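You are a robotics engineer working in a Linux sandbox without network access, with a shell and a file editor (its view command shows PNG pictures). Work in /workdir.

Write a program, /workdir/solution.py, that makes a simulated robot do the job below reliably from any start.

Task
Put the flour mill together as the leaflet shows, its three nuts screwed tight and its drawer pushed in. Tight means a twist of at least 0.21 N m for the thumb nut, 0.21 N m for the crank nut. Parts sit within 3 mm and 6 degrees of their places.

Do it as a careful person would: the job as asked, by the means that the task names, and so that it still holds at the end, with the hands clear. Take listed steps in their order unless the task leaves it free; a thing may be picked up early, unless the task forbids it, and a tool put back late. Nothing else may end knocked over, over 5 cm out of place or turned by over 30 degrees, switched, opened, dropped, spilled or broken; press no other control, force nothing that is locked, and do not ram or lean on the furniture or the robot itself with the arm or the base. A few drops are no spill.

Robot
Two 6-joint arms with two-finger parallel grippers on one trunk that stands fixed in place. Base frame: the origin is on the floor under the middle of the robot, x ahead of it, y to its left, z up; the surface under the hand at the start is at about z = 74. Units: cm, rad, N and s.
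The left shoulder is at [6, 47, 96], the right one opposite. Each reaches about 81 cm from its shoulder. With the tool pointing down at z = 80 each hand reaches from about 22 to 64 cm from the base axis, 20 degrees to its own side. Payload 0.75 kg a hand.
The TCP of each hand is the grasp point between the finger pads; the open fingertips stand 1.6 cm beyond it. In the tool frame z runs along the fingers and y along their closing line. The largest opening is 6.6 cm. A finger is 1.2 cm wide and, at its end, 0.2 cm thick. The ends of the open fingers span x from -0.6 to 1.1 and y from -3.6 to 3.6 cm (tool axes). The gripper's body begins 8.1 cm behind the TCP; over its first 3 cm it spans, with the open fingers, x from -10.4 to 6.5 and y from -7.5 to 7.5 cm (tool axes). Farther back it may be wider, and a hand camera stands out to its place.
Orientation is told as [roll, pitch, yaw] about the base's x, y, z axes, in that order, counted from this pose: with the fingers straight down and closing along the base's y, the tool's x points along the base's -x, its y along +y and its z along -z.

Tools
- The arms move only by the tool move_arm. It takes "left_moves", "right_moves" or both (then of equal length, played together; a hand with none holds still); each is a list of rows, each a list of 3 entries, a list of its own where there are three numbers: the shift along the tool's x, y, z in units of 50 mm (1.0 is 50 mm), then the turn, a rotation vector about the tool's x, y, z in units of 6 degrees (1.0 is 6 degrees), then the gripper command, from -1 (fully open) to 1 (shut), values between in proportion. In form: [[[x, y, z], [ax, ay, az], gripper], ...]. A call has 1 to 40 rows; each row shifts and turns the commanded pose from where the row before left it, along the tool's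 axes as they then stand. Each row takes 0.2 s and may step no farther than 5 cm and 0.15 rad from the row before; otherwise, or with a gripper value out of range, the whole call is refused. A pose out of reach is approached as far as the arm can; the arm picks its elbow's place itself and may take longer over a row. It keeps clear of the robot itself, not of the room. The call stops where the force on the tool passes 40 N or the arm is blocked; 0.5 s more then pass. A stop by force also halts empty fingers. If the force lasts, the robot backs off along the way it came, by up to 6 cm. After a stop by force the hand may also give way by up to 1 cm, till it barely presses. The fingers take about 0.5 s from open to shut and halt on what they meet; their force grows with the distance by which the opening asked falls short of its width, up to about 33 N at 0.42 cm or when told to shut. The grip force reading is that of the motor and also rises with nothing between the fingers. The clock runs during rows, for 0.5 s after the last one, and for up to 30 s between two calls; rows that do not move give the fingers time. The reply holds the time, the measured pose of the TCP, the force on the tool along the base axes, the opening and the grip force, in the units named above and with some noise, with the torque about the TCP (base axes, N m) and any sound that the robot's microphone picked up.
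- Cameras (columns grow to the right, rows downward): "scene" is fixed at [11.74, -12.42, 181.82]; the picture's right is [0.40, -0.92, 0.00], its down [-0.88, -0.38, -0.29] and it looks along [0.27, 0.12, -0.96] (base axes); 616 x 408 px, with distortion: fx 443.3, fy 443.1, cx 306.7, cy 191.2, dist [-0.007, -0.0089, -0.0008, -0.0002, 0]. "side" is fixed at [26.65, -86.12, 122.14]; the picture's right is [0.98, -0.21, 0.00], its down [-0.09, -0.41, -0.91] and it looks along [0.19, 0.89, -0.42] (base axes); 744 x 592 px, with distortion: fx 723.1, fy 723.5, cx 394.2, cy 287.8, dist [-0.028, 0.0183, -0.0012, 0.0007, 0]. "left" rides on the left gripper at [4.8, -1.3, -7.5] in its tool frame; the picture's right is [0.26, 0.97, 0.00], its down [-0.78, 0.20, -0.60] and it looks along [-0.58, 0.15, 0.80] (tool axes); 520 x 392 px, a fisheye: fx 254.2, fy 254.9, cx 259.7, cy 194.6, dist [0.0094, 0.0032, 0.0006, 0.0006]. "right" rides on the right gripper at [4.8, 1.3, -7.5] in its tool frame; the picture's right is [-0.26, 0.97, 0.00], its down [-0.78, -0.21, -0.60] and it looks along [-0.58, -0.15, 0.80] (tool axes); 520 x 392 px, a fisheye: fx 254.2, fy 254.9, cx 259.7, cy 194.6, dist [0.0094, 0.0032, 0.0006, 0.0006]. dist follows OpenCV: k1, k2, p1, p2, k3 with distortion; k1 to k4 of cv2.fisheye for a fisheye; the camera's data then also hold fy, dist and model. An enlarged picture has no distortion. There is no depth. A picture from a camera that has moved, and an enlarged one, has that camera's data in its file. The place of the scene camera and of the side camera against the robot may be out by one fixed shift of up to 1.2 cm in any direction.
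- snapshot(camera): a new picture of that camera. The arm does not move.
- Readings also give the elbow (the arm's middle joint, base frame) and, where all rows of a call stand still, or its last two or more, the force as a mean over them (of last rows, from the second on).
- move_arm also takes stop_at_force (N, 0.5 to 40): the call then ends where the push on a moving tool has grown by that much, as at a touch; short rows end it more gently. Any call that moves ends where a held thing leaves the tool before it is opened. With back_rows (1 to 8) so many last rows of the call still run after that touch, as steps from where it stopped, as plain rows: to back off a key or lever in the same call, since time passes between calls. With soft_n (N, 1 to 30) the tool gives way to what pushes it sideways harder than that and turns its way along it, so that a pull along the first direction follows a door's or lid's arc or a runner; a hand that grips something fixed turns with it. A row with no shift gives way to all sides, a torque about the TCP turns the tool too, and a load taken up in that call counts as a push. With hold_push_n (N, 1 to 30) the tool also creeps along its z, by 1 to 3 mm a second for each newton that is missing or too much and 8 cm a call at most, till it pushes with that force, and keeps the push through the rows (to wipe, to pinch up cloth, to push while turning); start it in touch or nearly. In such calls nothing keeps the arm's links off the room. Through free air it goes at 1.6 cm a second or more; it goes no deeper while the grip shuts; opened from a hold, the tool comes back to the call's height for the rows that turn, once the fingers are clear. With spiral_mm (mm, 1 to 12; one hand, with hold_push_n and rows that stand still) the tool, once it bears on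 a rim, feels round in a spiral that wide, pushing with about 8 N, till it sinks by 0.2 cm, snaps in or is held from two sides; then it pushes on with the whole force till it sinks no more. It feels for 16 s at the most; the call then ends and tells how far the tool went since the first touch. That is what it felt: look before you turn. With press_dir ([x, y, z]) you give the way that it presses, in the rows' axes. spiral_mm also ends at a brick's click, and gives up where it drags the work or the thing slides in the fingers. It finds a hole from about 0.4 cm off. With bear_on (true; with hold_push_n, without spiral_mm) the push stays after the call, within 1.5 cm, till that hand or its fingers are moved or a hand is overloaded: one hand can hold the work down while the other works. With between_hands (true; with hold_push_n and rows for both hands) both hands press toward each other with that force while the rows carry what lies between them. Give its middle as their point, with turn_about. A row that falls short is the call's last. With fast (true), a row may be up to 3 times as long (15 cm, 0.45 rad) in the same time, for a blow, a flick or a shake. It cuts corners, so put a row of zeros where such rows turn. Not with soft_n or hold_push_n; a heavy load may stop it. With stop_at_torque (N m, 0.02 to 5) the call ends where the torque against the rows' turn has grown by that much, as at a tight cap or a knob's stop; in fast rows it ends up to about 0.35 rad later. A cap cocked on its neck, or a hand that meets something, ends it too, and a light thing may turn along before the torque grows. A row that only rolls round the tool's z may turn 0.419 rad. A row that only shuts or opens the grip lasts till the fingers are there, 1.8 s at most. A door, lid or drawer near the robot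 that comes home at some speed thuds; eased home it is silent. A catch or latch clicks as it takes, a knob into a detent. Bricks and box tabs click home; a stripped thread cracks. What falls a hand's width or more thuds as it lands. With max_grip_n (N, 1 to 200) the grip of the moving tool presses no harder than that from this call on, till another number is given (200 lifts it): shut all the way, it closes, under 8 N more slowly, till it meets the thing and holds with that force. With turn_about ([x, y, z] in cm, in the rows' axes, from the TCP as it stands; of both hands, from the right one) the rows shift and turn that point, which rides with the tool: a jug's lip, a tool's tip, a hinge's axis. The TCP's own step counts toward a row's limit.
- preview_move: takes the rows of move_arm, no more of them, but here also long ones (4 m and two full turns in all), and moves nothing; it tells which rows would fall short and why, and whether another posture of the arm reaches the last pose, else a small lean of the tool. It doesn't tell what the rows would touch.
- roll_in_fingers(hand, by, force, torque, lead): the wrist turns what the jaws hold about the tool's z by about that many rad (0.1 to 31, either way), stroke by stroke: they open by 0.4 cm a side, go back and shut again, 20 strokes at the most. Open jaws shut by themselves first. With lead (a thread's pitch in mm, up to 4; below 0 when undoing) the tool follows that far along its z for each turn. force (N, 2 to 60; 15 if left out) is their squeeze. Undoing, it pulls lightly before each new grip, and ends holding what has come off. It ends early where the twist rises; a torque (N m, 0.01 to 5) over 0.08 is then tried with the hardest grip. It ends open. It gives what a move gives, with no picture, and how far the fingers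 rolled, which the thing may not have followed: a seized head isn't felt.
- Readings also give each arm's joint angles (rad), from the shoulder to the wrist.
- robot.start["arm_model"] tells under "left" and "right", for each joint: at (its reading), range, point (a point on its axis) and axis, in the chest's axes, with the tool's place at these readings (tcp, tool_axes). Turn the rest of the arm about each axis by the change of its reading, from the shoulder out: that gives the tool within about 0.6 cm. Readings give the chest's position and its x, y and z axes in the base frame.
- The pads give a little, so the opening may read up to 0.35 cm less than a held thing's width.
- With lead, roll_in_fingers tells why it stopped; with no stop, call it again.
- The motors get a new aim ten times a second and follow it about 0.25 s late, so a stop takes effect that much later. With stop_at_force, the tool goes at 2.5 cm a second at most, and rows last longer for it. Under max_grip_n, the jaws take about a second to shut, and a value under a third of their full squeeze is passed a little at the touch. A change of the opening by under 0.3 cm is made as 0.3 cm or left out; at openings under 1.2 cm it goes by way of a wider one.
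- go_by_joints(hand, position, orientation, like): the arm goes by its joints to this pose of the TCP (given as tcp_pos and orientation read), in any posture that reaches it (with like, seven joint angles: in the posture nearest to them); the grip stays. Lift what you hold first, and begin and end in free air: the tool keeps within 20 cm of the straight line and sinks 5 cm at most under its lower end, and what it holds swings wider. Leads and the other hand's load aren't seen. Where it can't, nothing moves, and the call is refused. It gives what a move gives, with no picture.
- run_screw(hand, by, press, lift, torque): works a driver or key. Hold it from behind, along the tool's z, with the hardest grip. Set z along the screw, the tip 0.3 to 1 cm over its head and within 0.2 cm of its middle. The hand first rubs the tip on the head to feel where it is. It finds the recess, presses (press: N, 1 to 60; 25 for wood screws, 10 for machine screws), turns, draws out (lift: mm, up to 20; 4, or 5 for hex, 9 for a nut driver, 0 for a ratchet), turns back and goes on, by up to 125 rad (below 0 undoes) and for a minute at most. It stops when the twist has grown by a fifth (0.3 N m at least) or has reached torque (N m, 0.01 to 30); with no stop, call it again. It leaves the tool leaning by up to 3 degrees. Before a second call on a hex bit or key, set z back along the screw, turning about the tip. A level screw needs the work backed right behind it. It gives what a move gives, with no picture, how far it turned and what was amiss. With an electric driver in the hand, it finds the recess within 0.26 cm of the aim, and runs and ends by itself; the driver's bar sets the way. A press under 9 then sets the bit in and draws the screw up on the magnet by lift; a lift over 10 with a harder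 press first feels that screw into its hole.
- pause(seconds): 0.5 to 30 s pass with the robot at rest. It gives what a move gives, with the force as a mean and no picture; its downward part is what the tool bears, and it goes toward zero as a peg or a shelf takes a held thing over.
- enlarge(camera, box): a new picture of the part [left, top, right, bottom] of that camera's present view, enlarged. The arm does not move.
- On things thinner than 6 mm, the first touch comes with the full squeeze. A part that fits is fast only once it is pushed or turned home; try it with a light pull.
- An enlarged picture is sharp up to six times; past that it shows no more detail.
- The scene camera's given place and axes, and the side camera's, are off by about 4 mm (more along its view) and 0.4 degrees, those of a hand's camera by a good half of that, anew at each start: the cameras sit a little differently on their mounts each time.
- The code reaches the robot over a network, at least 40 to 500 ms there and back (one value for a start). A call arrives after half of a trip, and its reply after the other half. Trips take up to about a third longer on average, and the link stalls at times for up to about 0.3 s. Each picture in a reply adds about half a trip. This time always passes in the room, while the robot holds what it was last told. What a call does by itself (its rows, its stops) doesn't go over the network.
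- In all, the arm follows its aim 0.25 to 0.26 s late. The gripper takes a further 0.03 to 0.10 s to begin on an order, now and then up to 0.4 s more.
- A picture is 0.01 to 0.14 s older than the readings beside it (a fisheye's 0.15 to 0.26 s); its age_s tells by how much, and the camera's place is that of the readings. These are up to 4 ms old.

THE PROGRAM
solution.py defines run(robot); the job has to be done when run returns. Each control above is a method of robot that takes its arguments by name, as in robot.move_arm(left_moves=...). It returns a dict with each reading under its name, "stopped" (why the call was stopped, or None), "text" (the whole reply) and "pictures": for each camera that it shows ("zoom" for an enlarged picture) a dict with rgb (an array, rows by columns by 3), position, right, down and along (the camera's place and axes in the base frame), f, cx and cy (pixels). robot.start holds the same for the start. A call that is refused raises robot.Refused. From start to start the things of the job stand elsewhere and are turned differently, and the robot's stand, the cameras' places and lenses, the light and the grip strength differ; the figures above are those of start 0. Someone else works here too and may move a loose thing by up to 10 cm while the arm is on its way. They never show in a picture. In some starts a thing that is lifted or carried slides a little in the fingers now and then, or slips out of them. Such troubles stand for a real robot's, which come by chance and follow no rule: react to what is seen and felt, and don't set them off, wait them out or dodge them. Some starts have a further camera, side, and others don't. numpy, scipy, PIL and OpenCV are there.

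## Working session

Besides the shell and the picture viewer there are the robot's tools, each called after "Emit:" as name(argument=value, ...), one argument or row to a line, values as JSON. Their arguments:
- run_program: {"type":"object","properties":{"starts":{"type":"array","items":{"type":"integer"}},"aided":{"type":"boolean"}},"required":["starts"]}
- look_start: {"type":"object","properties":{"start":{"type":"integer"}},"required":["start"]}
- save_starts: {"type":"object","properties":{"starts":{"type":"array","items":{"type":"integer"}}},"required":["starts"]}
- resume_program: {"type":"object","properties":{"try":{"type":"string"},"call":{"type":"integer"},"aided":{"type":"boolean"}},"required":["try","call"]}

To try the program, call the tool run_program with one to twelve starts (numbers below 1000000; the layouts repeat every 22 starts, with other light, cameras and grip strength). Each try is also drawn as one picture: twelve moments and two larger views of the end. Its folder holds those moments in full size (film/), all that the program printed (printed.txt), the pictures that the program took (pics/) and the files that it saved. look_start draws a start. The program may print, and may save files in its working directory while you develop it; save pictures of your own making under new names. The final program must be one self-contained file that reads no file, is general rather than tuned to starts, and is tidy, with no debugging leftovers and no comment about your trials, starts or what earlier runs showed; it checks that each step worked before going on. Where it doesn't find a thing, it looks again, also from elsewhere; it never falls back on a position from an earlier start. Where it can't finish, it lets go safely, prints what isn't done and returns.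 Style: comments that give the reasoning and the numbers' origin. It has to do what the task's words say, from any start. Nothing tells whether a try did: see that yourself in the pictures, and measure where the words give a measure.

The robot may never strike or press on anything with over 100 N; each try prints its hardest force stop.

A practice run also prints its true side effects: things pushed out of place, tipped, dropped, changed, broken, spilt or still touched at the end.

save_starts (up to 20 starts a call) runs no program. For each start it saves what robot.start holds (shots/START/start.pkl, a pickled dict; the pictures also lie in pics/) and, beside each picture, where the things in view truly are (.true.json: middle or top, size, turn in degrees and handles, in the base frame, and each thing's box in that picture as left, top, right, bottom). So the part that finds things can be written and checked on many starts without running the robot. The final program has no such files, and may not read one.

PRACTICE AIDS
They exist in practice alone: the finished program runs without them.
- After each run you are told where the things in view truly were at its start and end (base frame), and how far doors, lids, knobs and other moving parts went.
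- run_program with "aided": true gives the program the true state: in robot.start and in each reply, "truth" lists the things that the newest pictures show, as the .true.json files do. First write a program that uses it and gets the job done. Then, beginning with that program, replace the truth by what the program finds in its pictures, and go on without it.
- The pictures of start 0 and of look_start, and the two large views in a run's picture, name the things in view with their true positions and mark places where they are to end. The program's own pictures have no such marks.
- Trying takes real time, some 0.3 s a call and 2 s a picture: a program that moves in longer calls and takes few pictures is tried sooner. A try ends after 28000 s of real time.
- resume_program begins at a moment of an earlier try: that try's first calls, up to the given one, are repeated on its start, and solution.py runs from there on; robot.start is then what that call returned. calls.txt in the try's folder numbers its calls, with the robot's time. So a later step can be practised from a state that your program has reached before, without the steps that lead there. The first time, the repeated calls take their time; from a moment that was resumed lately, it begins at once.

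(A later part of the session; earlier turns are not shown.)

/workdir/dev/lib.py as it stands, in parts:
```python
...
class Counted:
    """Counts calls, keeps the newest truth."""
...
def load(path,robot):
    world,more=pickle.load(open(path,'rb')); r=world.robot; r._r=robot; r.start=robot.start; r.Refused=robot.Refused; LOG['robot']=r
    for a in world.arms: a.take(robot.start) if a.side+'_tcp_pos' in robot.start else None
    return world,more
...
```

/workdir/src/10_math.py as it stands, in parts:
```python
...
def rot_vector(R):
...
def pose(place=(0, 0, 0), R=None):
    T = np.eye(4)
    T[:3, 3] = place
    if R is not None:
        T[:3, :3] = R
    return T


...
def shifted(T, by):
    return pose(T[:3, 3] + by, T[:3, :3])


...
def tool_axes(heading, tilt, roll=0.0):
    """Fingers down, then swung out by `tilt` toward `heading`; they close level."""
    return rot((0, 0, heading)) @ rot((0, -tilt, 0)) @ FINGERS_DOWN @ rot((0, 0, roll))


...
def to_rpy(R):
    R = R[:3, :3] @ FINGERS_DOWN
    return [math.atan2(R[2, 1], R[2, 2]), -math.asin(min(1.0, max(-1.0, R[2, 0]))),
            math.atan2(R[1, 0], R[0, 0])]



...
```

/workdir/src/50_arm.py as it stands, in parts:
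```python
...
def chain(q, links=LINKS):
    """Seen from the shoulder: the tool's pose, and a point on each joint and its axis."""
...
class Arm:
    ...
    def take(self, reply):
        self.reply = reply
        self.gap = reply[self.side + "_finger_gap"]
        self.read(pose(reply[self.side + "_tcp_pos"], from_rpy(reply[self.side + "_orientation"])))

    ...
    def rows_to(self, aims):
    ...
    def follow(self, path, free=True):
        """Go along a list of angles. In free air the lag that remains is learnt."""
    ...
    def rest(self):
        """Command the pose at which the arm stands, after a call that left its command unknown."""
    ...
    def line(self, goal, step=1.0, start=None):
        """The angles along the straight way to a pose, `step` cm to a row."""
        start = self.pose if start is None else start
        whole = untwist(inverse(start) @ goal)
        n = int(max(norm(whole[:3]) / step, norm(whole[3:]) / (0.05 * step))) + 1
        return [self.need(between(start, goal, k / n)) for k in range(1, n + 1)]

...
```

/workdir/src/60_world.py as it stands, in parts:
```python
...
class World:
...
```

```bash
cd /workdir; cat > dev/an4.py <<'EOF'
import sys; sys.path.insert(0,'/workdir/dev')
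from lib import *
log=pickle.load(open(sys.argv[1],'rb')); k=int(sys.argv[2])
np.set_printoptions(precision=1,suppress=True,linewidth=220,formatter={'float':lambda v:'%5.1f'%v})
sg=1 if k==0 else -1
sh=np.array([6,47*sg,96.])
def ja2q(j): return np.array([j[0]*-sg,j[1]+CROOK,j[3]-CROOK,j[4]*-sg,j[5],j[6]*-sg])
pj=None;pr=None
for i,(tag,c,aim,q,ja,f) in enumerate(log):
    A=shifted(chain(aim[k])[0],sh); rpy=np.array(to_rpy(A))
    j=ja2q(ja[k]); Q=shifted(chain(q[k])[0],sh)
    if 14<=i<44 or 76<i<104:
        print('%3d %-5s'%(i,tag),'pos %.3f %.3f %.3f'%tuple(A[:3,3]),'rpy %.4f %.4f %.4f'%tuple(rpy),'dja',(j-pj)*1000,'dpos',(Q[:3,3]-pr[:3,3])*10,'drot',rot_vector(Q[:3,:3]@pr[:3,:3].T)*1000)
    pj=j;pr=Q
EOF
python dev/an4.py runs/015_start0/log.pkl 1 | cut -c1-200; python - <<'EOF'
import pickle,numpy as np
a=pickle.load(open('/workdir/runs/015_start0/log.pkl','rb'));b=pickle.load(open('/workdir/runs/015_start3/log.pkl','rb'))
for i in range(14,44): print(i,((np.array(a[i][4][0])-a[i-1][4][0])*1000).round().astype(int),((np.array(b[i][4][0])-b[i-1][4][0])*1000).round().astype(int))
EOF
```

```text
 14 up    pos 34.877 -25.108 104.843 rpy 0.0105 -0.0239 0.3493 dja [  0.0   0.0   0.0   0.0   0.0   0.0] dpos [  0.0   0.0   0.0] drot [  0.0   0.0   0.0]
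 15 up    pos 34.847 -25.095 104.809 rpy 0.0106 -0.0223 0.3493 dja [  0.0   0.0   0.0   0.0   0.0   0.0] dpos [  0.0  -0.1   0.0] drot [  0.0  -0.0  -0.0]
 16 up    pos 34.817 -25.083 104.775 rpy 0.0106 -0.0207 0.3492 dja [  0.0   0.0   0.0   0.0   0.0   0.0] dpos [ -0.0  -0.0  -0.1] drot [  0.0  -0.0   0.0]
 17 up    pos 34.787 -25.070 104.742 rpy 0.0106 -0.0191 0.3492 dja [  0.0   5.0  -2.0   0.0  11.0   0.0] dpos [ -1.0  -0.4  -1.4] drot [ -8.5  11.8  -0.0]
 18 up    pos 34.757 -25.058 104.709 rpy 0.0107 -0.0175 0.3492 dja [  0.0   0.0   0.0   1.0  -2.0   0.0] dpos [  0.0   0.2  -0.1] drot [  0.0  -0.0   0.0]
 19 up    pos 34.727 -25.045 104.675 rpy 0.0107 -0.0159 0.3492 dja [  0.0   0.0   0.0   0.0   0.0   0.0] dpos [  0.0   0.0   0.0] drot [  0.0   0.0   0.0]
 20 up    pos 34.697 -25.033 104.642 rpy 0.0108 -0.0143 0.3492 dja [  0.0   2.0   0.0   0.0   0.0   0.0] dpos [  0.0   0.1   0.0] drot [ -0.0   0.0  -0.0]
 21 up    pos 34.667 -25.021 104.608 rpy 0.0108 -0.0127 0.3491 dja [  0.0   0.0   0.0   4.0   0.0   0.0] dpos [ -0.4   0.6   0.1] drot [  3.8   1.4   0.0]
 22 up    pos 34.637 -25.008 104.575 rpy 0.0109 -0.0112 0.3491 dja [  0.0   0.0   0.0   0.0   0.0   0.0] dpos [  0.0   0.1  -0.1] drot [ -0.0   0.0  -0.0]
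 23 up    pos 34.607 -24.996 104.542 rpy 0.0109 -0.0096 0.3491 dja [  0.0   0.0   0.0   0.0   0.0   0.0] dpos [  0.0   0.0   0.0] drot [  0.0   0.0   0.0]
 24 up    pos 34.577 -24.984 104.509 rpy 0.0109 -0.0080 0.3491 dja [  0.0   0.0   0.0   0.0   0.0   0.0] dpos [  0.0   0.0   0.0] drot [  0.0   0.0   0.0]
 25 up    pos 34.546 -24.972 104.476 rpy 0.0110 -0.0064 0.3490 dja [  0.0   0.0   0.0   0.0   0.0   0.0] dpos [  0.0  -0.0  -0.1] drot [ -0.7   1.9   0.0]
 26 up    pos 34.516 -24.959 104.443 rpy 0.0110 -0.0048 0.3490 dja [  0.0   0.0   0.0   0.0   0.0   0.0] dpos [ -0.0  -0.0  -0.1] drot [  0.0  -0.0  -0.0]
 27 up    pos 34.486 -24.947 104.410 rpy 0.0110 -0.0032 0.3490 dja [  1.0   3.0   0.0   0.0   7.0   3.0] dpos [ -1.5   0.2  -1.3] drot [ -6.8   7.1   0.0]
 28 up    pos 34.456 -24.935 104.377 rpy 0.0110 -0.0016 0.3490 dja [  2.0   4.0  -2.0   0.0   0.0   2.0] dpos [  0.2   0.4  -0.8] drot [ -0.3   0.9   0.0]
 29 up    pos 34.425 -24.923 104.344 rpy 0.0111 -0.0001 0.3490 dja [  2.0   0.0   0.0   0.0   0.0   2.0] dpos [ -0.5   0.5   0.0] drot [ -0.7   1.9   0.0]
 30 up    pos 34.395 -24.911 104.311 rpy 0.0111 0.0015 0.3489 dja [  0.0   0.0   0.0   0.0   0.0   0.0] dpos [  0.0   0.0   0.0] drot [  0.0   0.0   0.0]
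 31 up    pos 34.365 -24.899 104.278 rpy 0.0111 0.0031 0.3489 dja [  1.0   0.0   0.0   0.0   0.0   1.0] dpos [ -0.4   0.5  -0.1] drot [  0.0  -0.0  -0.0]
 32 up    pos 34.334 -24.887 104.245 rpy 0.0111 0.0047 0.3489 dja [  2.0   0.0   2.0   3.0   0.0   0.0] dpos [ -0.7   0.8  -0.1] drot [  3.8   1.4  -0.0]
 33 up    pos 34.304 -24.876 104.212 rpy 0.0112 0.0063 0.3489 dja [ -2.0   0.0   0.0   0.0   0.0   0.0] dpos [  0.0   0.0  -0.1] drot [  0.0  -0.0  -0.0]
 34 up    pos 34.274 -24.864 104.179 rpy 0.0112 0.0079 0.3488 dja [  0.0   0.0   0.0   0.0   0.0   0.0] dpos [  0.0   0.0  -0.1] drot [ -0.7   1.9   0.0]
 35 up    pos 34.243 -24.852 104.147 rpy 0.0112 0.0095 0.3488 dja [  0.0   0.0   0.0   0.0   0.0   0.0] dpos [ -0.1  -0.1  -0.2] drot [  0.0  -0.0  -0.0]
 36 up    pos 34.213 -24.840 104.114 rpy 0.0112 0.0110 0.3488 dja [  2.0   3.0   0.0   0.0   5.0   0.0] dpos [ -0.8  -0.5  -1.0] drot [ -6.8   7.1  -1.9]
 37 up    pos 34.182 -24.829 104.082 rpy 0.0112 0.0126 0.3488 dja [  0.0   0.0   0.0   0.0   2.0   0.0] dpos [  0.1   0.1  -0.2] drot [ -0.0   0.0   0.0]
 38 up    pos 34.151 -24.817 104.049 rpy 0.0112 0.0142 0.3487 dja [  2.0   0.0   0.0   0.0   0.0   2.0] dpos [ -0.4   0.4  -0.1] drot [  0.3   2.2   2.0]
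 39 up    pos 34.121 -24.805 104.016 rpy 0.0112 0.0158 0.3487 dja [  0.0   0.0   0.0   0.0  -2.0   2.0] dpos [  0.0  -0.0  -0.1] drot [ -0.0   0.0   0.0]
 40 up    pos 34.090 -24.794 103.984 rpy 0.0112 0.0174 0.3487 dja [  0.0   0.0   0.0   0.0   0.0   0.0] dpos [  0.0   0.0  -0.1] drot [ -0.0   0.0  -0.0]
 41 up    pos 34.060 -24.782 103.952 rpy 0.0113 0.0190 0.3487 dja [  0.0   0.0   0.0   4.0   0.0   0.0] dpos [ -0.9   0.5  -0.1] drot [  2.5   2.0  -1.1]
 42 up    pos 34.029 -24.771 103.919 rpy 0.0113 0.0206 0.3486 dja [  0.0   0.0   0.0   0.0   0.0   0.0] dpos [  0.2   0.1  -0.1] drot [  0.3  -0.9  -1.0]
 43 up    pos 33.998 -24.759 103.887 rpy 0.0113 0.0221 0.3486 dja [  0.0   0.0   4.0   0.0  -2.0   0.0] dpos [  0.1  -0.0  -0.8] drot [ -0.3   0.9  -0.0]
 77 down  pos 35.426 -25.351 105.475 rpy 0.0093 -0.0533 0.3496 dja [ -2.0   0.0   0.0   0.0   0.0  -1.0] dpos [  0.3  -0.6   0.3] drot [ -0.0   0.0   1.0]
 78 down  pos 35.467 -25.370 105.523 rpy 0.0092 -0.0556 0.3497 dja [  0.0   0.0   0.0   0.0   0.0   0.0] dpos [  0.1   0.0   0.2] drot [  0.7  -1.9  -0.0]
 79 down  pos 35.508 -25.389 105.571 rpy 0.0091 -0.0578 0.3497 dja [ -2.0   0.0  -2.0   0.0   0.0  -2.0] dpos [  0.5  -0.5   0.1] drot [  0.0  -0.0   0.0]
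 80 down  pos 35.549 -25.408 105.620 rpy 0.0090 -0.0600 0.3497 dja [  0.0  -3.0   0.0   0.0  -4.0   0.0] dpos [  0.4   0.2   1.4] drot [  4.3  -5.9   0.0]
 81 down  pos 35.589 -25.427 105.668 rpy 0.0088 -0.0622 0.3497 dja [  0.0   0.0   0.0   0.0   0.0   0.0] dpos [  0.1   0.0   0.1] drot [  0.0  -0.0  -1.0]
 82 down  pos 35.630 -25.446 105.717 rpy 0.0087 -0.0644 0.3497 dja [ -2.0  -2.0   0.0   0.0   0.0   0.0] dpos [  0.1  -0.1   0.2] drot [  0.7  -1.9   0.0]
 83 down  pos 35.671 -25.465 105.765 rpy 0.0086 -0.0666 0.3498 dja [  0.0   0.0  -1.0   0.0   0.0  -2.0] dpos [  0.3   0.1   0.5] drot [  2.2  -0.3  -0.9]
 84 down  pos 35.711 -25.485 105.814 rpy 0.0084 -0.0689 0.3498 dja [  0.0  -2.0   0.0  -7.0  -5.0   0.0] dpos [  1.5  -0.6   1.2] drot [ -2.6 -10.5   1.8]
 85 down  pos 35.752 -25.504 105.863 rpy 0.0083 -0.0711 0.3498 dja [  0.0  -1.0   0.0   0.0   0.0   0.0] dpos [  0.0  -0.1   0.4] drot [ -0.0   0.0  -0.0]
 86 down  pos 35.792 -25.524 105.912 rpy 0.0082 -0.0733 0.3498 dja [  0.0   0.0   0.0   0.0   0.0   0.0] dpos [  0.1  -0.0   0.1] drot [  0.7  -1.9  -0.0]
 87 down  pos 35.832 -25.543 105.961 rpy 0.0080 -0.0755 0.3499 dja [  0.0   0.0  -2.0   0.0   2.0   0.0] dpos [ -0.2  -0.1   0.0] drot [ -0.7   1.9  -0.0]
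 88 down  pos 35.872 -25.563 106.010 rpy 0.0079 -0.0777 0.3499 dja [ -3.0   0.0  -2.0  -2.0   0.0  -2.0] dpos [  0.9  -0.6   0.9] drot [  0.7  -1.9  -2.0]
 89 down  pos 35.913 -25.583 106.059 rpy 0.0077 -0.0800 0.3499 dja [  0.0  -6.0   0.0   2.0  -4.0   0.0] dpos [ -0.1   0.1   2.3] drot [  7.5  -9.0   1.2]
 90 down  pos 35.953 -25.603 106.108 rpy 0.0076 -0.0822 0.3499 dja [  0.0   0.0   0.0   0.0   0.0   0.0] dpos [  0.1   0.0   0.1] drot [ -0.0   0.0   0.0]
 91 down  pos 35.993 -25.623 106.157 rpy 0.0074 -0.0844 0.3500 dja [ -4.0  -1.0   0.0   0.0   0.0  -3.0] dpos [  0.8  -1.0   0.3] drot [  0.0  -0.0  -0.0]
 92 down  pos 36.033 -25.643 106.207 rpy 0.0073 -0.0866 0.3500 dja [  0.0   0.0  -2.0   0.0   0.0   0.0] dpos [  0.1  -0.0   0.3] drot [  0.3  -0.9  -1.0]
 93 down  pos 36.073 -25.663 106.256 rpy 0.0071 -0.0888 0.3500 dja [  0.0   0.0   0.0  -5.0   0.0   0.0] dpos [  0.7  -0.8   0.1] drot [ -5.0  -3.9  -0.3]
 94 down  pos 36.112 -25.683 106.306 rpy 0.0069 -0.0910 0.3500 dja [  0.0   0.0   0.0   0.0   0.0   0.0] dpos [  0.1  -0.0   0.2] drot [ -0.0   0.0   0.0]
 95 down  pos 36.152 -25.704 106.355 rpy 0.0068 -0.0933 0.3501 dja [  0.0  -2.0  -1.0   0.0  -3.0   0.0] dpos [  1.1   0.5   1.1] drot [  6.1  -5.2   0.2]
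 96 down  pos 36.192 -25.724 106.405 rpy 0.0066 -0.0955 0.3501 dja [  0.0  -2.0   0.0   0.0  -2.0   0.0] dpos [ -0.1   0.1   0.6] drot [  1.0  -2.8  -0.0]
 97 down  pos 36.231 -25.745 106.455 rpy 0.0064 -0.0977 0.3501 dja [  0.0   0.0   0.0   0.0   0.0   0.0] dpos [  0.1  -0.0   0.1] drot [ -0.0   0.0   0.0]
 98 down  pos 36.271 -25.765 106.505 rpy 0.0063 -0.0999 0.3501 dja [ -3.0   0.0   0.0   0.0   0.0  -2.0] dpos [  0.6  -1.0   0.3] drot [  0.7  -1.9   0.0]
 99 down  pos 36.310 -25.786 106.555 rpy 0.0061 -0.1021 0.3502 dja [  0.0   0.0  -2.0  -6.0   0.0   0.0] dpos [  0.8  -0.6   0.3] drot [ -4.0  -3.6  -0.3]
100 down  pos 36.350 -25.807 106.605 rpy 0.0059 -0.1043 0.3502 dja [  0.0   0.0   0.0  -1.0   2.0   0.0] dpos [  0.0  -0.1   0.4] drot [  0.0  -0.0   0.0]
101 down  pos 36.389 -25.827 106.655 rpy 0.0057 -0.1065 0.3502 dja [  0.0  -3.0  -2.0   1.0  -5.0   0.0] dpos [  0.6   0.0   0.9] drot [  3.9  -5.0   0.1]
102 down  pos 36.428 -25.848 106.705 rpy 0.0055 -0.1088 0.3502 dja [  0.0   0.0   0.0   0.0   0.0   0.0] dpos [  0.1   0.0   0.2] drot [  0.0  -0.0  -0.0]
103 down  pos 36.467 -25.869 106.755 rpy 0.0053 -0.1110 0.3503 dja [  0.0   0.0   0.0   0.0   0.0  -1.0] dpos [  0.1  -0.1   0.2] drot [  0.9   0.3   0.1]
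14 [ 0  0  0  0 -2  0  0] [0 0 0 0 0 0 0]
15 [ 0  0  0  0  0  0 -2] [ 0  2  0  0 -5 -2  3]
16 [-2  0  0  0  0  0 -1] [ 0  0  0  0 -4  2  2]
17 [0 0 0 0 0 0 0] [0 0 0 0 0 0 0]
18 [-1  5  0  0  0 10  0] [ 0  0  0  1  2  0 -5]
19 [0 0 0 0 0 0 0] [ 0  0  0  0  0 -2  0]
20 [-4  0  0  0  0  0 -6] [0 0 0 2 0 0 0]
21 [ 0  0  0  0  2  0 -1] [ 0  0  0  2  2 -1 -2]
22 [0 0 0 0 0 0 0] [ 0  0  0  0 -6  0  0]
23 [0 0 0 0 0 0 0] [0 0 0 0 0 0 0]
24 [ 0  0  0  2  0 -1 -5] [-1  0  0  3  0  0 -3]
25 [0 0 0 0 0 0 0] [ 0  2  0  0 -5  5  6]
26 [-2  0  0  2  0  0 -2] [ 0  0  0  2  4 -2 -1]
27 [  0   0   0   0 -16   0  15] [-2  0  0  0  0  0 -4]
28 [0 2 0 0 0 0 0] [0 0 0 0 0 0 0]
29 [0 0 0 1 0 0 0] [0 3 0 0 0 9 0]
30 [ 0  0  0  0  0  0 -1] [-2  2  0  0  0  0  0]
31 [ 0  1  0  2  3 -4 -4] [0 0 0 0 0 0 0]
32 [0 2 0 0 2 0 0] [0 0 0 0 0 0 0]
33 [-1  0  0  0  2  0 -3] [-2  0  0  0  0  0 -3]
34 [ 0  0  0  2 -7  0  0] [ 0  0  0  0  1 -4 -2]
35 [0 0 0 0 0 2 0] [-1  2  0  0  2 -1 -3]
36 [0 0 0 2 0 0 0] [ 0  0  0  2 -3 -2  0]
37 [ 0  0  0  1  0  0 -2] [ 0  0  0  2 -2  0  0]
38 [-6  2  0  0  9  2 -9] [ 0  3  0  0 -9  3 13]
39 [0 0 0 0 0 0 0] [ 0  0  0  0 -2  0  0]
40 [ 0  2  0  0  0  5 -1] [0 0 0 0 0 0 0]
41 [ 0  0  0  2 -6 -4  5] [0 0 0 1 0 0 0]
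42 [0 0 0 2 0 0 0] [0 0 0 2 0 0 0]
43 [ 0  1  0  0 -7  2  0] [ 0  0  0  2  0 -1 -1]
```

```bash
cd /workdir; cat > solution.py <<'EOF'
import sys; sys.path.insert(0,'/workdir/dev')
import lib
from lib import *
def run(robot):
    robot=Counted(robot); w=World(robot); w.surroundings=[]
    L,R=w.arms
    for a in w.arms: a.rest()
    L.follow(L.line(pose((40,22,104),tool_axes(-50*DEG,35*DEG)),3))
    R.follow(R.line(pose((35,-25,104),tool_axes(20*DEG,0)),3))
    log=[]
    def note(tag,r):
        for a in w.arms: a.take(r)
        log.append((tag,r['clock'],[a.aim.copy() for a in w.arms],[a.q.copy() for a in w.arms],[r[a.side+'_joint angles'] for a in w.arms],[r[a.side+'_ft_force'] for a in w.arms]))
    def go(dls,tag=''):
        note(tag,robot.move_arm(**{a.side+'_moves':a.rows_to([a.aim+d for d in np.cumsum(dls,0)]) for a in w.arms}))
    one=np.ones(6)/1000
    go([-40*one]*1); go([20*one]*2,'in')
    for k in range(12): go([0*one],'zero')
    for k in range(6): go([-50*one,0*one,0*one,25*one,25*one],'same')
    for k in range(30): go([-50*one,0*one,0*one,25*one,25.5*one],'far')
    for k in range(30): go([-50*one,0*one,0*one,20*one,15*one,10*one,5.5*one],'slow')
    pickle.dump(log,open('log.pkl','wb'))
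EOF
cat > dev/an3.py <<'EOF'
import sys; sys.path.insert(0,'/workdir/dev')
from lib import *
log=pickle.load(open(sys.argv[1],'rb')); k=int(sys.argv[2])
np.set_printoptions(precision=1,suppress=True,linewidth=220,formatter={'float':lambda v:'%5.1f'%v})
sg=1 if k==0 else -1
def ja2q(j): return np.array([j[0]*-sg,j[1]+CROOK,j[3]-CROOK,j[4]*-sg,j[5],j[6]*-sg])
for i,(tag,c,aim,q,ja,f) in enumerate(log):
        A,Q=chain(aim[k])[0],chain(q[k])[0]
        print('%3d %-5s'%(i,tag),'pos mm',(Q[:3,3]-A[:3,3])*10,'rot',rot_vector(Q[:3,:3]@A[:3,:3].T)*1000,'aim-ja',(aim[k]-ja2q(ja[k]))*1000)
EOF
```

```text
(no output)
```

Emit:
run_program(
  starts=[0],
)

```text
start 0: the program ran to its end; ended at 146 s after 84 calls; force stops 0; side effects: none; picture: runs/016_start0/film.png
truly, at the start (base frame, cm): flour mill base middle [46.5, -2.0, 83.5], turned -92.0 degrees; flour drawer middle [38.0, -36.5, 76.2], turned 87.0 degrees; bushing middle [46.3, 39.1, 76.9], turned -93.0 degrees; bushing middle [46.0, 33.1, 76.9], turned -93.0 degrees; spindle middle [52.5, 22.8, 82.1], turned -93.0 degrees; cone burr middle [45.1, 25.7, 77.6], turned -93.0 degrees; burr housing middle [29.4, -10.7, 76.3], turned -30.0 degrees; hopper middle [39.7, -24.7, 76.6], turned -153.0 degrees; spacer middle [53.8, 38.8, 80.4], turned -93.0 degrees; spacer middle [53.5, 32.8, 80.4], turned -93.0 degrees; bridge bar middle [38.5, 33.5, 77.2], turned -93.0 degrees; crank middle [48.8, -26.3, 76.9], turned 87.0 degrees; thumb nut middle [34.8, 11.6, 74.7], turned 65.0 degrees; thumb nut middle [30.4, 1.7, 74.7], turned -32.0 degrees; crank nut middle [38.4, 21.5, 77.3], turned 87.0 degrees; mill parts board middle [45.9, 30.1, 76.0], turned -93.0 degrees
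truly, at the end (base frame, cm): flour mill base middle [46.5, -2.0, 83.5], turned -92.0 degrees; flour drawer middle [38.0, -36.5, 76.2], turned 87.0 degrees; bushing middle [46.3, 39.1, 76.9], turned -93.0 degrees; bushing middle [46.0, 33.1, 76.9], turned -93.0 degrees; spindle middle [52.5, 22.8, 82.1], turned -93.0 degrees; cone burr middle [45.1, 25.7, 77.6], turned -93.0 degrees; burr housing middle [29.4, -10.7, 76.3], turned -30.0 degrees; hopper middle [39.7, -24.7, 76.6], turned -153.0 degrees; spacer middle [53.8, 38.8, 80.4], turned -93.0 degrees; spacer middle [53.5, 32.8, 80.4], turned -93.0 degrees; bridge bar middle [38.5, 33.5, 77.2], turned -93.0 degrees; crank middle [48.8, -26.3, 76.9], turned 87.0 degrees; thumb nut middle [34.8, 11.6, 74.7], turned 65.0 degrees; thumb nut middle [30.4, 1.7, 74.7], turned -32.0 degrees; crank nut middle [38.4, 21.5, 77.3], turned 87.0 degrees; mill parts board middle [45.9, 30.1, 76.0], turned -93.0 degrees
```

```bash
cd /workdir; python dev/an3.py runs/016_start0/log.pkl 0
```

```text
  0       pos mm [ -0.1   2.5 -17.9] rot [ 26.2  34.7  -1.2] aim-ja [ -5.6 -23.4 -16.8   0.3  -6.2  -7.1]
  1 in    pos mm [ -1.4  -1.8  -1.6] rot [ -2.3   4.5  -4.5] aim-ja [  3.4  -4.4  -0.8   4.3  -0.2  -2.1]
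  2 zero  pos mm [ -1.6  -1.6  -2.2] rot [ -0.7   5.8  -4.5] aim-ja [  3.4  -4.4  -2.8   4.3  -0.2  -2.1]
  3 zero  pos mm [ -1.7  -1.5  -2.4] rot [  0.8   7.1  -2.5] aim-ja [  3.4  -4.4  -2.8   4.3  -0.2  -2.1]
  4 zero  pos mm [ -1.7  -1.4  -2.6] rot [  0.8   7.1  -2.5] aim-ja [  3.4  -4.4  -2.8   4.3  -0.2  -2.1]
  5 zero  pos mm [ -1.6  -1.6  -2.9] rot [ -0.3   8.4  -3.6] aim-ja [  3.4  -4.4  -2.8   4.3  -0.2  -2.1]
  6 zero  pos mm [ -1.7  -1.5  -3.1] rot [ -0.3   8.4  -3.6] aim-ja [  3.4  -4.4  -2.8   4.3  -0.2  -2.1]
  7 zero  pos mm [ -1.7  -1.5  -3.3] rot [  0.5   9.0  -3.6] aim-ja [  3.4  -4.4  -4.8   4.3  -0.2  -2.1]
  8 zero  pos mm [ -2.0  -1.2  -3.5] rot [  0.5   9.0  -3.6] aim-ja [  3.4  -4.4  -4.8   4.3  -0.2  -2.1]
  9 zero  pos mm [ -2.1  -1.2  -3.6] rot [  0.5   9.0  -3.6] aim-ja [  3.4  -4.4  -4.8   4.3  -0.2  -2.1]
 10 zero  pos mm [ -2.1  -1.1  -3.8] rot [  2.0  10.3  -3.6] aim-ja [  3.4  -5.4  -4.8   4.3  -0.2  -2.1]
 11 zero  pos mm [ -2.2  -1.1  -4.0] rot [  2.0  10.3  -3.6] aim-ja [  3.4  -5.4  -4.8   4.3  -0.2  -2.1]
 12 zero  pos mm [ -2.1  -0.9  -3.9] rot [  2.0  10.3  -3.6] aim-ja [  3.4  -5.4  -4.8   4.3  -0.2  -2.1]
 13 zero  pos mm [ -2.1  -0.9  -4.0] rot [  2.0  10.3  -3.6] aim-ja [  3.4  -5.4  -4.8   4.3  -0.2  -2.1]
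 14 same  pos mm [ -0.2  -1.9  -1.5] rot [ -3.3   5.8   3.4] aim-ja [  3.4  -5.4   2.2   2.3   1.8   6.9]
 15 same  pos mm [  0.6  -2.0  -1.1] rot [  0.3   4.6  -1.3] aim-ja [  3.4  -7.4   6.2   0.3  -1.2   0.9]
 16 same  pos mm [  0.9  -1.7  -0.8] rot [ -0.7   5.8  -1.5] aim-ja [  1.4  -9.4   7.2   2.3  -5.2   0.9]
 17 same  pos mm [ -0.2  -2.1  -0.6] rot [ -3.7   0.1   1.3] aim-ja [  5.4  -4.4   2.2  -2.7   3.8   6.9]
 18 same  pos mm [  0.1  -0.9  -0.6] rot [ -1.2   3.3   0.7] aim-ja [  0.4  -4.4   2.2   2.3  -1.2   0.9]
 19 same  pos mm [ -1.1  -1.0  -0.3] rot [  0.9   0.8  -1.0] aim-ja [  3.4  -0.4   0.2  -4.7  -0.2   4.9]
 20 far   pos mm [  0.6  -2.1  -1.2] rot [ -3.8  -0.7  -4.0] aim-ja [  1.9  -6.9   2.7   6.8   4.3  -5.6]
 21 far   pos mm [ -0.4  -2.7  -0.4] rot [ -1.9   2.3  -0.5] aim-ja [  6.4  -4.4   3.2  -1.7   0.8   5.9]
 22 far   pos mm [ -0.6  -1.0  -1.2] rot [  0.6   4.8  -4.3] aim-ja [  1.9  -3.9   1.7   1.8  -3.7  -2.6]
 23 far   pos mm [  0.1  -0.6  -0.6] rot [ -3.6   2.6   0.3] aim-ja [ -1.6  -3.4   1.2   8.3   0.8  -4.1]
 24 far   pos mm [  0.2  -1.9   0.0] rot [ -3.7   5.0  -1.7] aim-ja [  2.9  -6.9   6.7   4.8  -4.7   0.4]
 25 far   pos mm [ -0.8  -2.0   0.4] rot [ -2.7   6.1  -1.6] aim-ja [  3.4  -4.4   7.2   2.3  -5.2   2.9]
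 26 far   pos mm [  0.3   0.0  -1.6] rot [  3.9   9.9   1.7] aim-ja [ -2.1  -7.9   5.7   0.8  -8.7   1.4]
 27 far   pos mm [ -0.1  -1.2  -0.5] rot [ -0.2   1.4  -3.3] aim-ja [  2.4  -3.4   3.2   1.3  -1.2  -2.1]
 28 far   pos mm [ -0.0  -1.7  -0.0] rot [ -3.7   6.3  -4.1] aim-ja [ -1.1  -6.9   6.7   8.8  -5.7  -7.6]
 29 far   pos mm [  0.5  -1.4  -0.8] rot [ -5.0   5.5   1.0] aim-ja [ -0.6  -6.4   4.2   7.3  -0.2  -2.1]
 30 far   pos mm [ -0.9  -1.2   0.1] rot [ -3.7   1.5  -4.0] aim-ja [  1.9   0.1   0.7   4.8   0.3  -3.6]
 31 far   pos mm [ -0.1  -0.7   0.6] rot [ -4.4   4.5   4.5] aim-ja [  0.4  -1.4   5.2   5.3  -4.2   3.9]
 32 far   pos mm [  0.1  -2.5  -1.1] rot [ -0.0   6.3  -0.2] aim-ja [  4.9  -9.9   6.7   1.8  -3.7   2.4]
 33 far   pos mm [  0.1  -1.2  -1.2] rot [  0.3   0.4  -5.7] aim-ja [  1.4  -5.4   2.2   2.3   1.8  -5.1]
 34 far   pos mm [  1.5  -0.9  -0.8] rot [ -0.3   3.4   0.7] aim-ja [ -1.1  -8.9   6.7   0.8  -2.7   0.4]
 35 far   pos mm [  1.7  -0.4  -0.7] rot [ -0.6   1.3   0.0] aim-ja [ -2.6  -6.4   5.2   1.3   0.8  -4.1]
 36 far   pos mm [  0.7  -1.2  -1.3] rot [ -3.0   1.7   1.0] aim-ja [ -0.1  -5.9   1.7   3.8   3.3  -2.6]
 37 far   pos mm [ -0.5  -1.5  -1.9] rot [ -0.5   4.1  -2.8] aim-ja [  2.4  -7.4   2.2   4.3  -1.2  -3.1]
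 38 far   pos mm [ -0.5  -1.5  -1.6] rot [ -0.9   8.4  -4.8] aim-ja [  0.9  -6.9   4.7   6.8  -5.7  -6.6]
 39 far   pos mm [  0.7  -1.4  -0.4] rot [ -1.3  -1.4  -1.7] aim-ja [  1.4  -4.4   2.2   2.3   2.8  -4.1]
 40 far   pos mm [  0.8  -1.6  -1.9] rot [ -4.6   4.8   1.0] aim-ja [ -0.1  -8.9   2.7   7.8   3.3  -1.6]
 41 far   pos mm [ -0.3  -1.6  -0.9] rot [ -2.8   3.3   1.8] aim-ja [  4.4  -5.4   3.2   1.3   0.8   3.9]
 42 far   pos mm [ -0.2  -2.0  -1.2] rot [ -6.2   5.1  -2.2] aim-ja [  2.9  -6.9   1.7   8.8   1.3  -2.6]
 43 far   pos mm [  0.2  -1.5  -1.4] rot [ -3.4   5.5  -4.9] aim-ja [ -0.6  -7.4   2.2  11.3  -0.2 -11.1]
 44 far   pos mm [  0.7  -1.0  -1.8] rot [ -0.2   0.8  -3.0] aim-ja [ -0.1  -6.9   0.7   4.8   4.3  -6.6]
 45 far   pos mm [ -0.2  -3.7  -1.4] rot [ -0.0   1.3  -2.8] aim-ja [  9.4  -8.4   6.2  -3.7   2.8   5.9]
 46 far   pos mm [ -0.1  -2.8  -1.8] rot [ -2.8   6.9  -5.4] aim-ja [  2.9  -9.9   5.7   6.8  -0.7  -4.6]
 47 far   pos mm [  0.2  -2.5  -1.5] rot [ -1.5   6.0   0.8] aim-ja [  5.4  -9.4   6.2   0.3  -0.2   4.9]
 48 far   pos mm [ -0.2  -1.5  -2.5] rot [  0.9   3.9  -4.9] aim-ja [  0.9  -6.9  -0.3   6.8   0.3  -8.6]
 49 far   pos mm [  0.5  -2.9  -0.8] rot [ -4.5   6.2   3.1] aim-ja [  4.4 -10.4   7.2   1.3  -0.2   8.9]
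 50 slow  pos mm [ -0.5  -2.7  -2.4] rot [  1.8   4.1   0.0] aim-ja [  8.9  -7.9   1.7  -5.2   1.3   9.4]
 51 slow  pos mm [ -0.3  -2.7  -1.5] rot [  0.2   5.2  -4.9] aim-ja [  5.4  -9.4   6.2  -0.7  -1.2   3.9]
 52 slow  pos mm [ -0.1  -2.5  -2.6] rot [  0.4   5.6  -2.7] aim-ja [  5.9  -8.9   2.7   1.8   2.3   2.4]
 53 slow  pos mm [  0.5  -2.5  -2.1] rot [  0.7   6.0  -5.6] aim-ja [  3.4 -11.4   7.2   2.3  -4.2  -2.1]
 54 slow  pos mm [ -0.3  -2.1  -2.9] rot [  3.2   8.4  -3.4] aim-ja [  3.9 -10.9   3.7  -1.2  -3.7   1.4]
 55 slow  pos mm [ -0.4  -2.4  -2.5] rot [  3.0   6.2  -4.2] aim-ja [  5.4 -10.4   4.2  -2.7  -1.2   3.9]
 56 slow  pos mm [  0.1  -1.8  -1.6] rot [  3.2   6.6   1.0] aim-ja [  5.9  -7.9   6.7  -5.2  -3.7   9.4]
 57 slow  pos mm [  0.8  -2.1  -0.7] rot [ -0.1   1.9  -6.8] aim-ja [  1.4  -9.4   7.2   4.3  -2.2  -6.1]
 58 slow  pos mm [  1.1  -2.9  -1.3] rot [  3.2   4.9  -4.6] aim-ja [  3.9 -12.9  11.7  -1.2  -4.7   0.4]
 59 slow  pos mm [  0.7  -2.8  -0.4] rot [  0.4   2.8   0.5] aim-ja [  6.4 -10.4  10.2  -3.7  -1.2   8.9]
 60 slow  pos mm [  0.9  -2.7  -0.6] rot [  1.8   6.4  -3.3] aim-ja [  4.9 -11.9  12.7  -1.2  -7.7   2.4]
 61 slow  pos mm [ -0.2  -2.2  -0.8] rot [  4.2   4.2  -1.1] aim-ja [  7.4  -7.4   7.2  -7.7  -5.2  11.9]
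 62 slow  pos mm [  0.7  -1.7  -1.3] rot [  4.5   4.6  -2.9] aim-ja [  3.9  -8.9   7.7  -2.2  -4.7   2.4]
 63 slow  pos mm [  0.2  -2.2  -0.9] rot [  3.9   4.4  -4.7] aim-ja [  4.4  -8.4   8.2  -3.7  -6.2   2.9]
 64 slow  pos mm [  0.8  -1.3  -1.1] rot [  4.3   1.5  -6.0] aim-ja [  1.9  -7.9   7.7  -3.2  -3.7  -2.6]
 65 slow  pos mm [  0.4  -2.0  -0.1] rot [ -3.5   5.3  -3.5] aim-ja [  2.4  -7.4   9.2   4.3  -6.2  -0.1]
 66 slow  pos mm [  0.2  -1.5  -0.7] rot [  2.7   1.7  -6.2] aim-ja [  2.9  -6.9   6.7   1.8  -4.7  -4.6]
 67 slow  pos mm [ -0.1  -2.4  -0.1] rot [  3.4   1.4  -4.5] aim-ja [  6.4  -6.4   7.2  -6.7  -4.2   5.9]
 68 slow  pos mm [  0.5  -1.8  -0.8] rot [  5.5   4.4  -2.9] aim-ja [  4.9  -8.9   9.7  -6.2  -6.7   6.4]
 69 slow  pos mm [ -0.3  -1.3  -0.4] rot [  4.7   2.9  -5.2] aim-ja [  4.4  -5.4   6.2  -3.7  -6.2   1.9]
 70 slow  pos mm [  0.8  -1.3  -0.5] rot [  3.8   7.9  -0.5] aim-ja [  0.9  -9.9  10.7  -2.2  -9.7   2.4]
 71 slow  pos mm [  0.4  -1.5   0.2] rot [  5.4   5.0  -1.3] aim-ja [  3.4  -7.4  11.2  -6.7 -10.2   4.9]
 72 slow  pos mm [ -0.4  -1.3  -0.6] rot [  4.6   6.7  -3.2] aim-ja [  3.9  -6.9   7.7  -4.2  -8.7   3.4]
 73 slow  pos mm [ -0.3  -2.2   0.7] rot [  0.2   3.3   1.0] aim-ja [  6.4  -5.4   8.2  -3.7  -6.2   7.9]
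 74 slow  pos mm [ -0.3  -1.6   0.3] rot [  3.1   3.6  -2.8] aim-ja [  4.9  -5.9   6.7  -5.2  -7.7   6.4]
 75 slow  pos mm [  0.2  -1.9   0.5] rot [  6.1   0.6  -4.1] aim-ja [  7.4  -7.4   9.2  -7.7  -7.2   4.9]
 76 slow  pos mm [ -0.2  -1.7   1.2] rot [ -1.2   7.1  -2.5] aim-ja [  1.9  -4.9  11.7   0.8 -11.7   2.4]
 77 slow  pos mm [  0.0  -1.7   1.0] rot [ -1.4   4.9   2.7] aim-ja [  2.4  -4.4  10.2   0.3  -7.2   7.9]
 78 slow  pos mm [  0.2  -1.2   0.1] rot [ -1.6   2.7  -2.1] aim-ja [  1.9  -3.9   5.7   1.8  -3.7  -0.6]
 79 slow  pos mm [  0.7  -0.8   0.1] rot [  0.5   2.4  -3.9] aim-ja [  0.4  -7.4   8.2   2.3  -6.2  -5.1]
```

```bash
cd /workdir; cat > solution.py <<'EOF'
import sys; sys.path.insert(0,'/workdir/dev')
import lib
from lib import *
def run(robot):
    robot=Counted(robot); w=World(robot); w.surroundings=[]
    L,R=w.arms
    for a in w.arms: a.rest()
    L.follow(L.line(pose((40,22,104),tool_axes(-50*DEG,35*DEG)),3))
    R.follow(R.line(pose((35,-25,104),tool_axes(20*DEG,0)),3))
    log=[]
    def note(tag,r):
        for a in w.arms: a.take(r)
        log.append((tag,r['clock'],[a.aim.copy() for a in w.arms],[a.q.copy() for a in w.arms],[r[a.side+'_joint angles'] for a in w.arms],[r[a.side+'_ft_force'] for a in w.arms]))
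    def go(dls,tag='',**kw):
        note(tag,robot.move_arm(**{a.side+'_moves':a.rows_to([a.aim+d for d in np.cumsum(dls,0)]) for a in w.arms},**kw))
    def joints(aim,tag):
        self=L; self.aim=aim
        T = shifted(chain(self.aim)[0], self.shoulder)
        a = self.aim * (-self.sign, 1, 1, -self.sign, 1, -self.sign)
        note(tag,robot.go_by_joints(hand=self.side, position=T[:3, 3].tolist(), orientation=to_rpy(T),
                                          like=[a[0], a[1] - CROOK, 0.0, a[2] + CROOK, a[3], a[4], a[5]]))
    one=np.ones(6)/1000
    go([-40*one]*1); go([20*one]*2,'in')
    for k in range(14): go([0.01*one*(-1)**k],'tiny')
    for k in range(10): go([-50*one,0*one,0*one,25*one,25*one,0*one,0*one],'trail')
    base=L.aim.copy()
    for k in range(8):
        joints(base-50*one,'away'); joints(base,'joint')
    for k in range(10): joints(base+(k+1)*one,'jup')
    for k in range(10): go([-50*one,0*one,0*one,25*one,25*one],'stop',stop_at_force=30)
    for k in range(10): go([-50*one,0*one,0*one,25*one,25*one],'fast',fast=True)
    pickle.dump(log,open('log.pkl','wb'))
EOF
```

```text
(no output)
```

Emit:
run_program(
  starts=[0],
)

```text
start 0: the program ran to its end; ended at 134 s after 76 calls; force stops 0; side effects: none; picture: runs/017_start0/film.png
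truly, at the start (base frame, cm): flour mill base middle [46.5, -2.0, 83.5], turned -92.0 degrees; flour drawer middle [38.0, -36.5, 76.2], turned 87.0 degrees; bushing middle [46.3, 39.1, 76.9], turned -93.0 degrees; bushing middle [46.0, 33.1, 76.9], turned -93.0 degrees; spindle middle [52.5, 22.8, 82.1], turned -93.0 degrees; cone burr middle [45.1, 25.7, 77.6], turned -93.0 degrees; burr housing middle [29.4, -10.7, 76.3], turned -30.0 degrees; hopper middle [39.7, -24.7, 76.6], turned -153.0 degrees; spacer middle [53.8, 38.8, 80.4], turned -93.0 degrees; spacer middle [53.5, 32.8, 80.4], turned -93.0 degrees; bridge bar middle [38.5, 33.5, 77.2], turned -93.0 degrees; crank middle [48.8, -26.3, 76.9], turned 87.0 degrees; thumb nut middle [34.8, 11.6, 74.7], turned 65.0 degrees; thumb nut middle [30.4, 1.7, 74.7], turned -32.0 degrees; crank nut middle [38.4, 21.5, 77.3], turned 87.0 degrees; mill parts board middle [45.9, 30.1, 76.0], turned -93.0 degrees
truly, at the end (base frame, cm): flour mill base middle [46.5, -2.0, 83.5], turned -92.0 degrees; flour drawer middle [38.0, -36.5, 76.2], turned 87.0 degrees; bushing middle [46.3, 39.1, 76.9], turned -93.0 degrees; bushing middle [46.0, 33.1, 76.9], turned -93.0 degrees; spindle middle [52.5, 22.8, 82.1], turned -93.0 degrees; cone burr middle [45.1, 25.7, 77.6], turned -93.0 degrees; burr housing middle [29.4, -10.7, 76.3], turned -30.0 degrees; hopper middle [39.7, -24.7, 76.6], turned -153.0 degrees; spacer middle [53.8, 38.8, 80.4], turned -93.0 degrees; spacer middle [53.5, 32.8, 80.4], turned -93.0 degrees; bridge bar middle [38.5, 33.5, 77.2], turned -93.0 degrees; crank middle [48.8, -26.3, 76.9], turned 87.0 degrees; thumb nut middle [34.8, 11.6, 74.7], turned 65.0 degrees; thumb nut middle [30.4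, 1.7, 74.7], turned -32.0 degrees; crank nut middle [38.4, 21.5, 77.3], turned 87.0 degrees; mill parts board middle [45.9, 30.1, 76.0], turned -93.0 degrees
```

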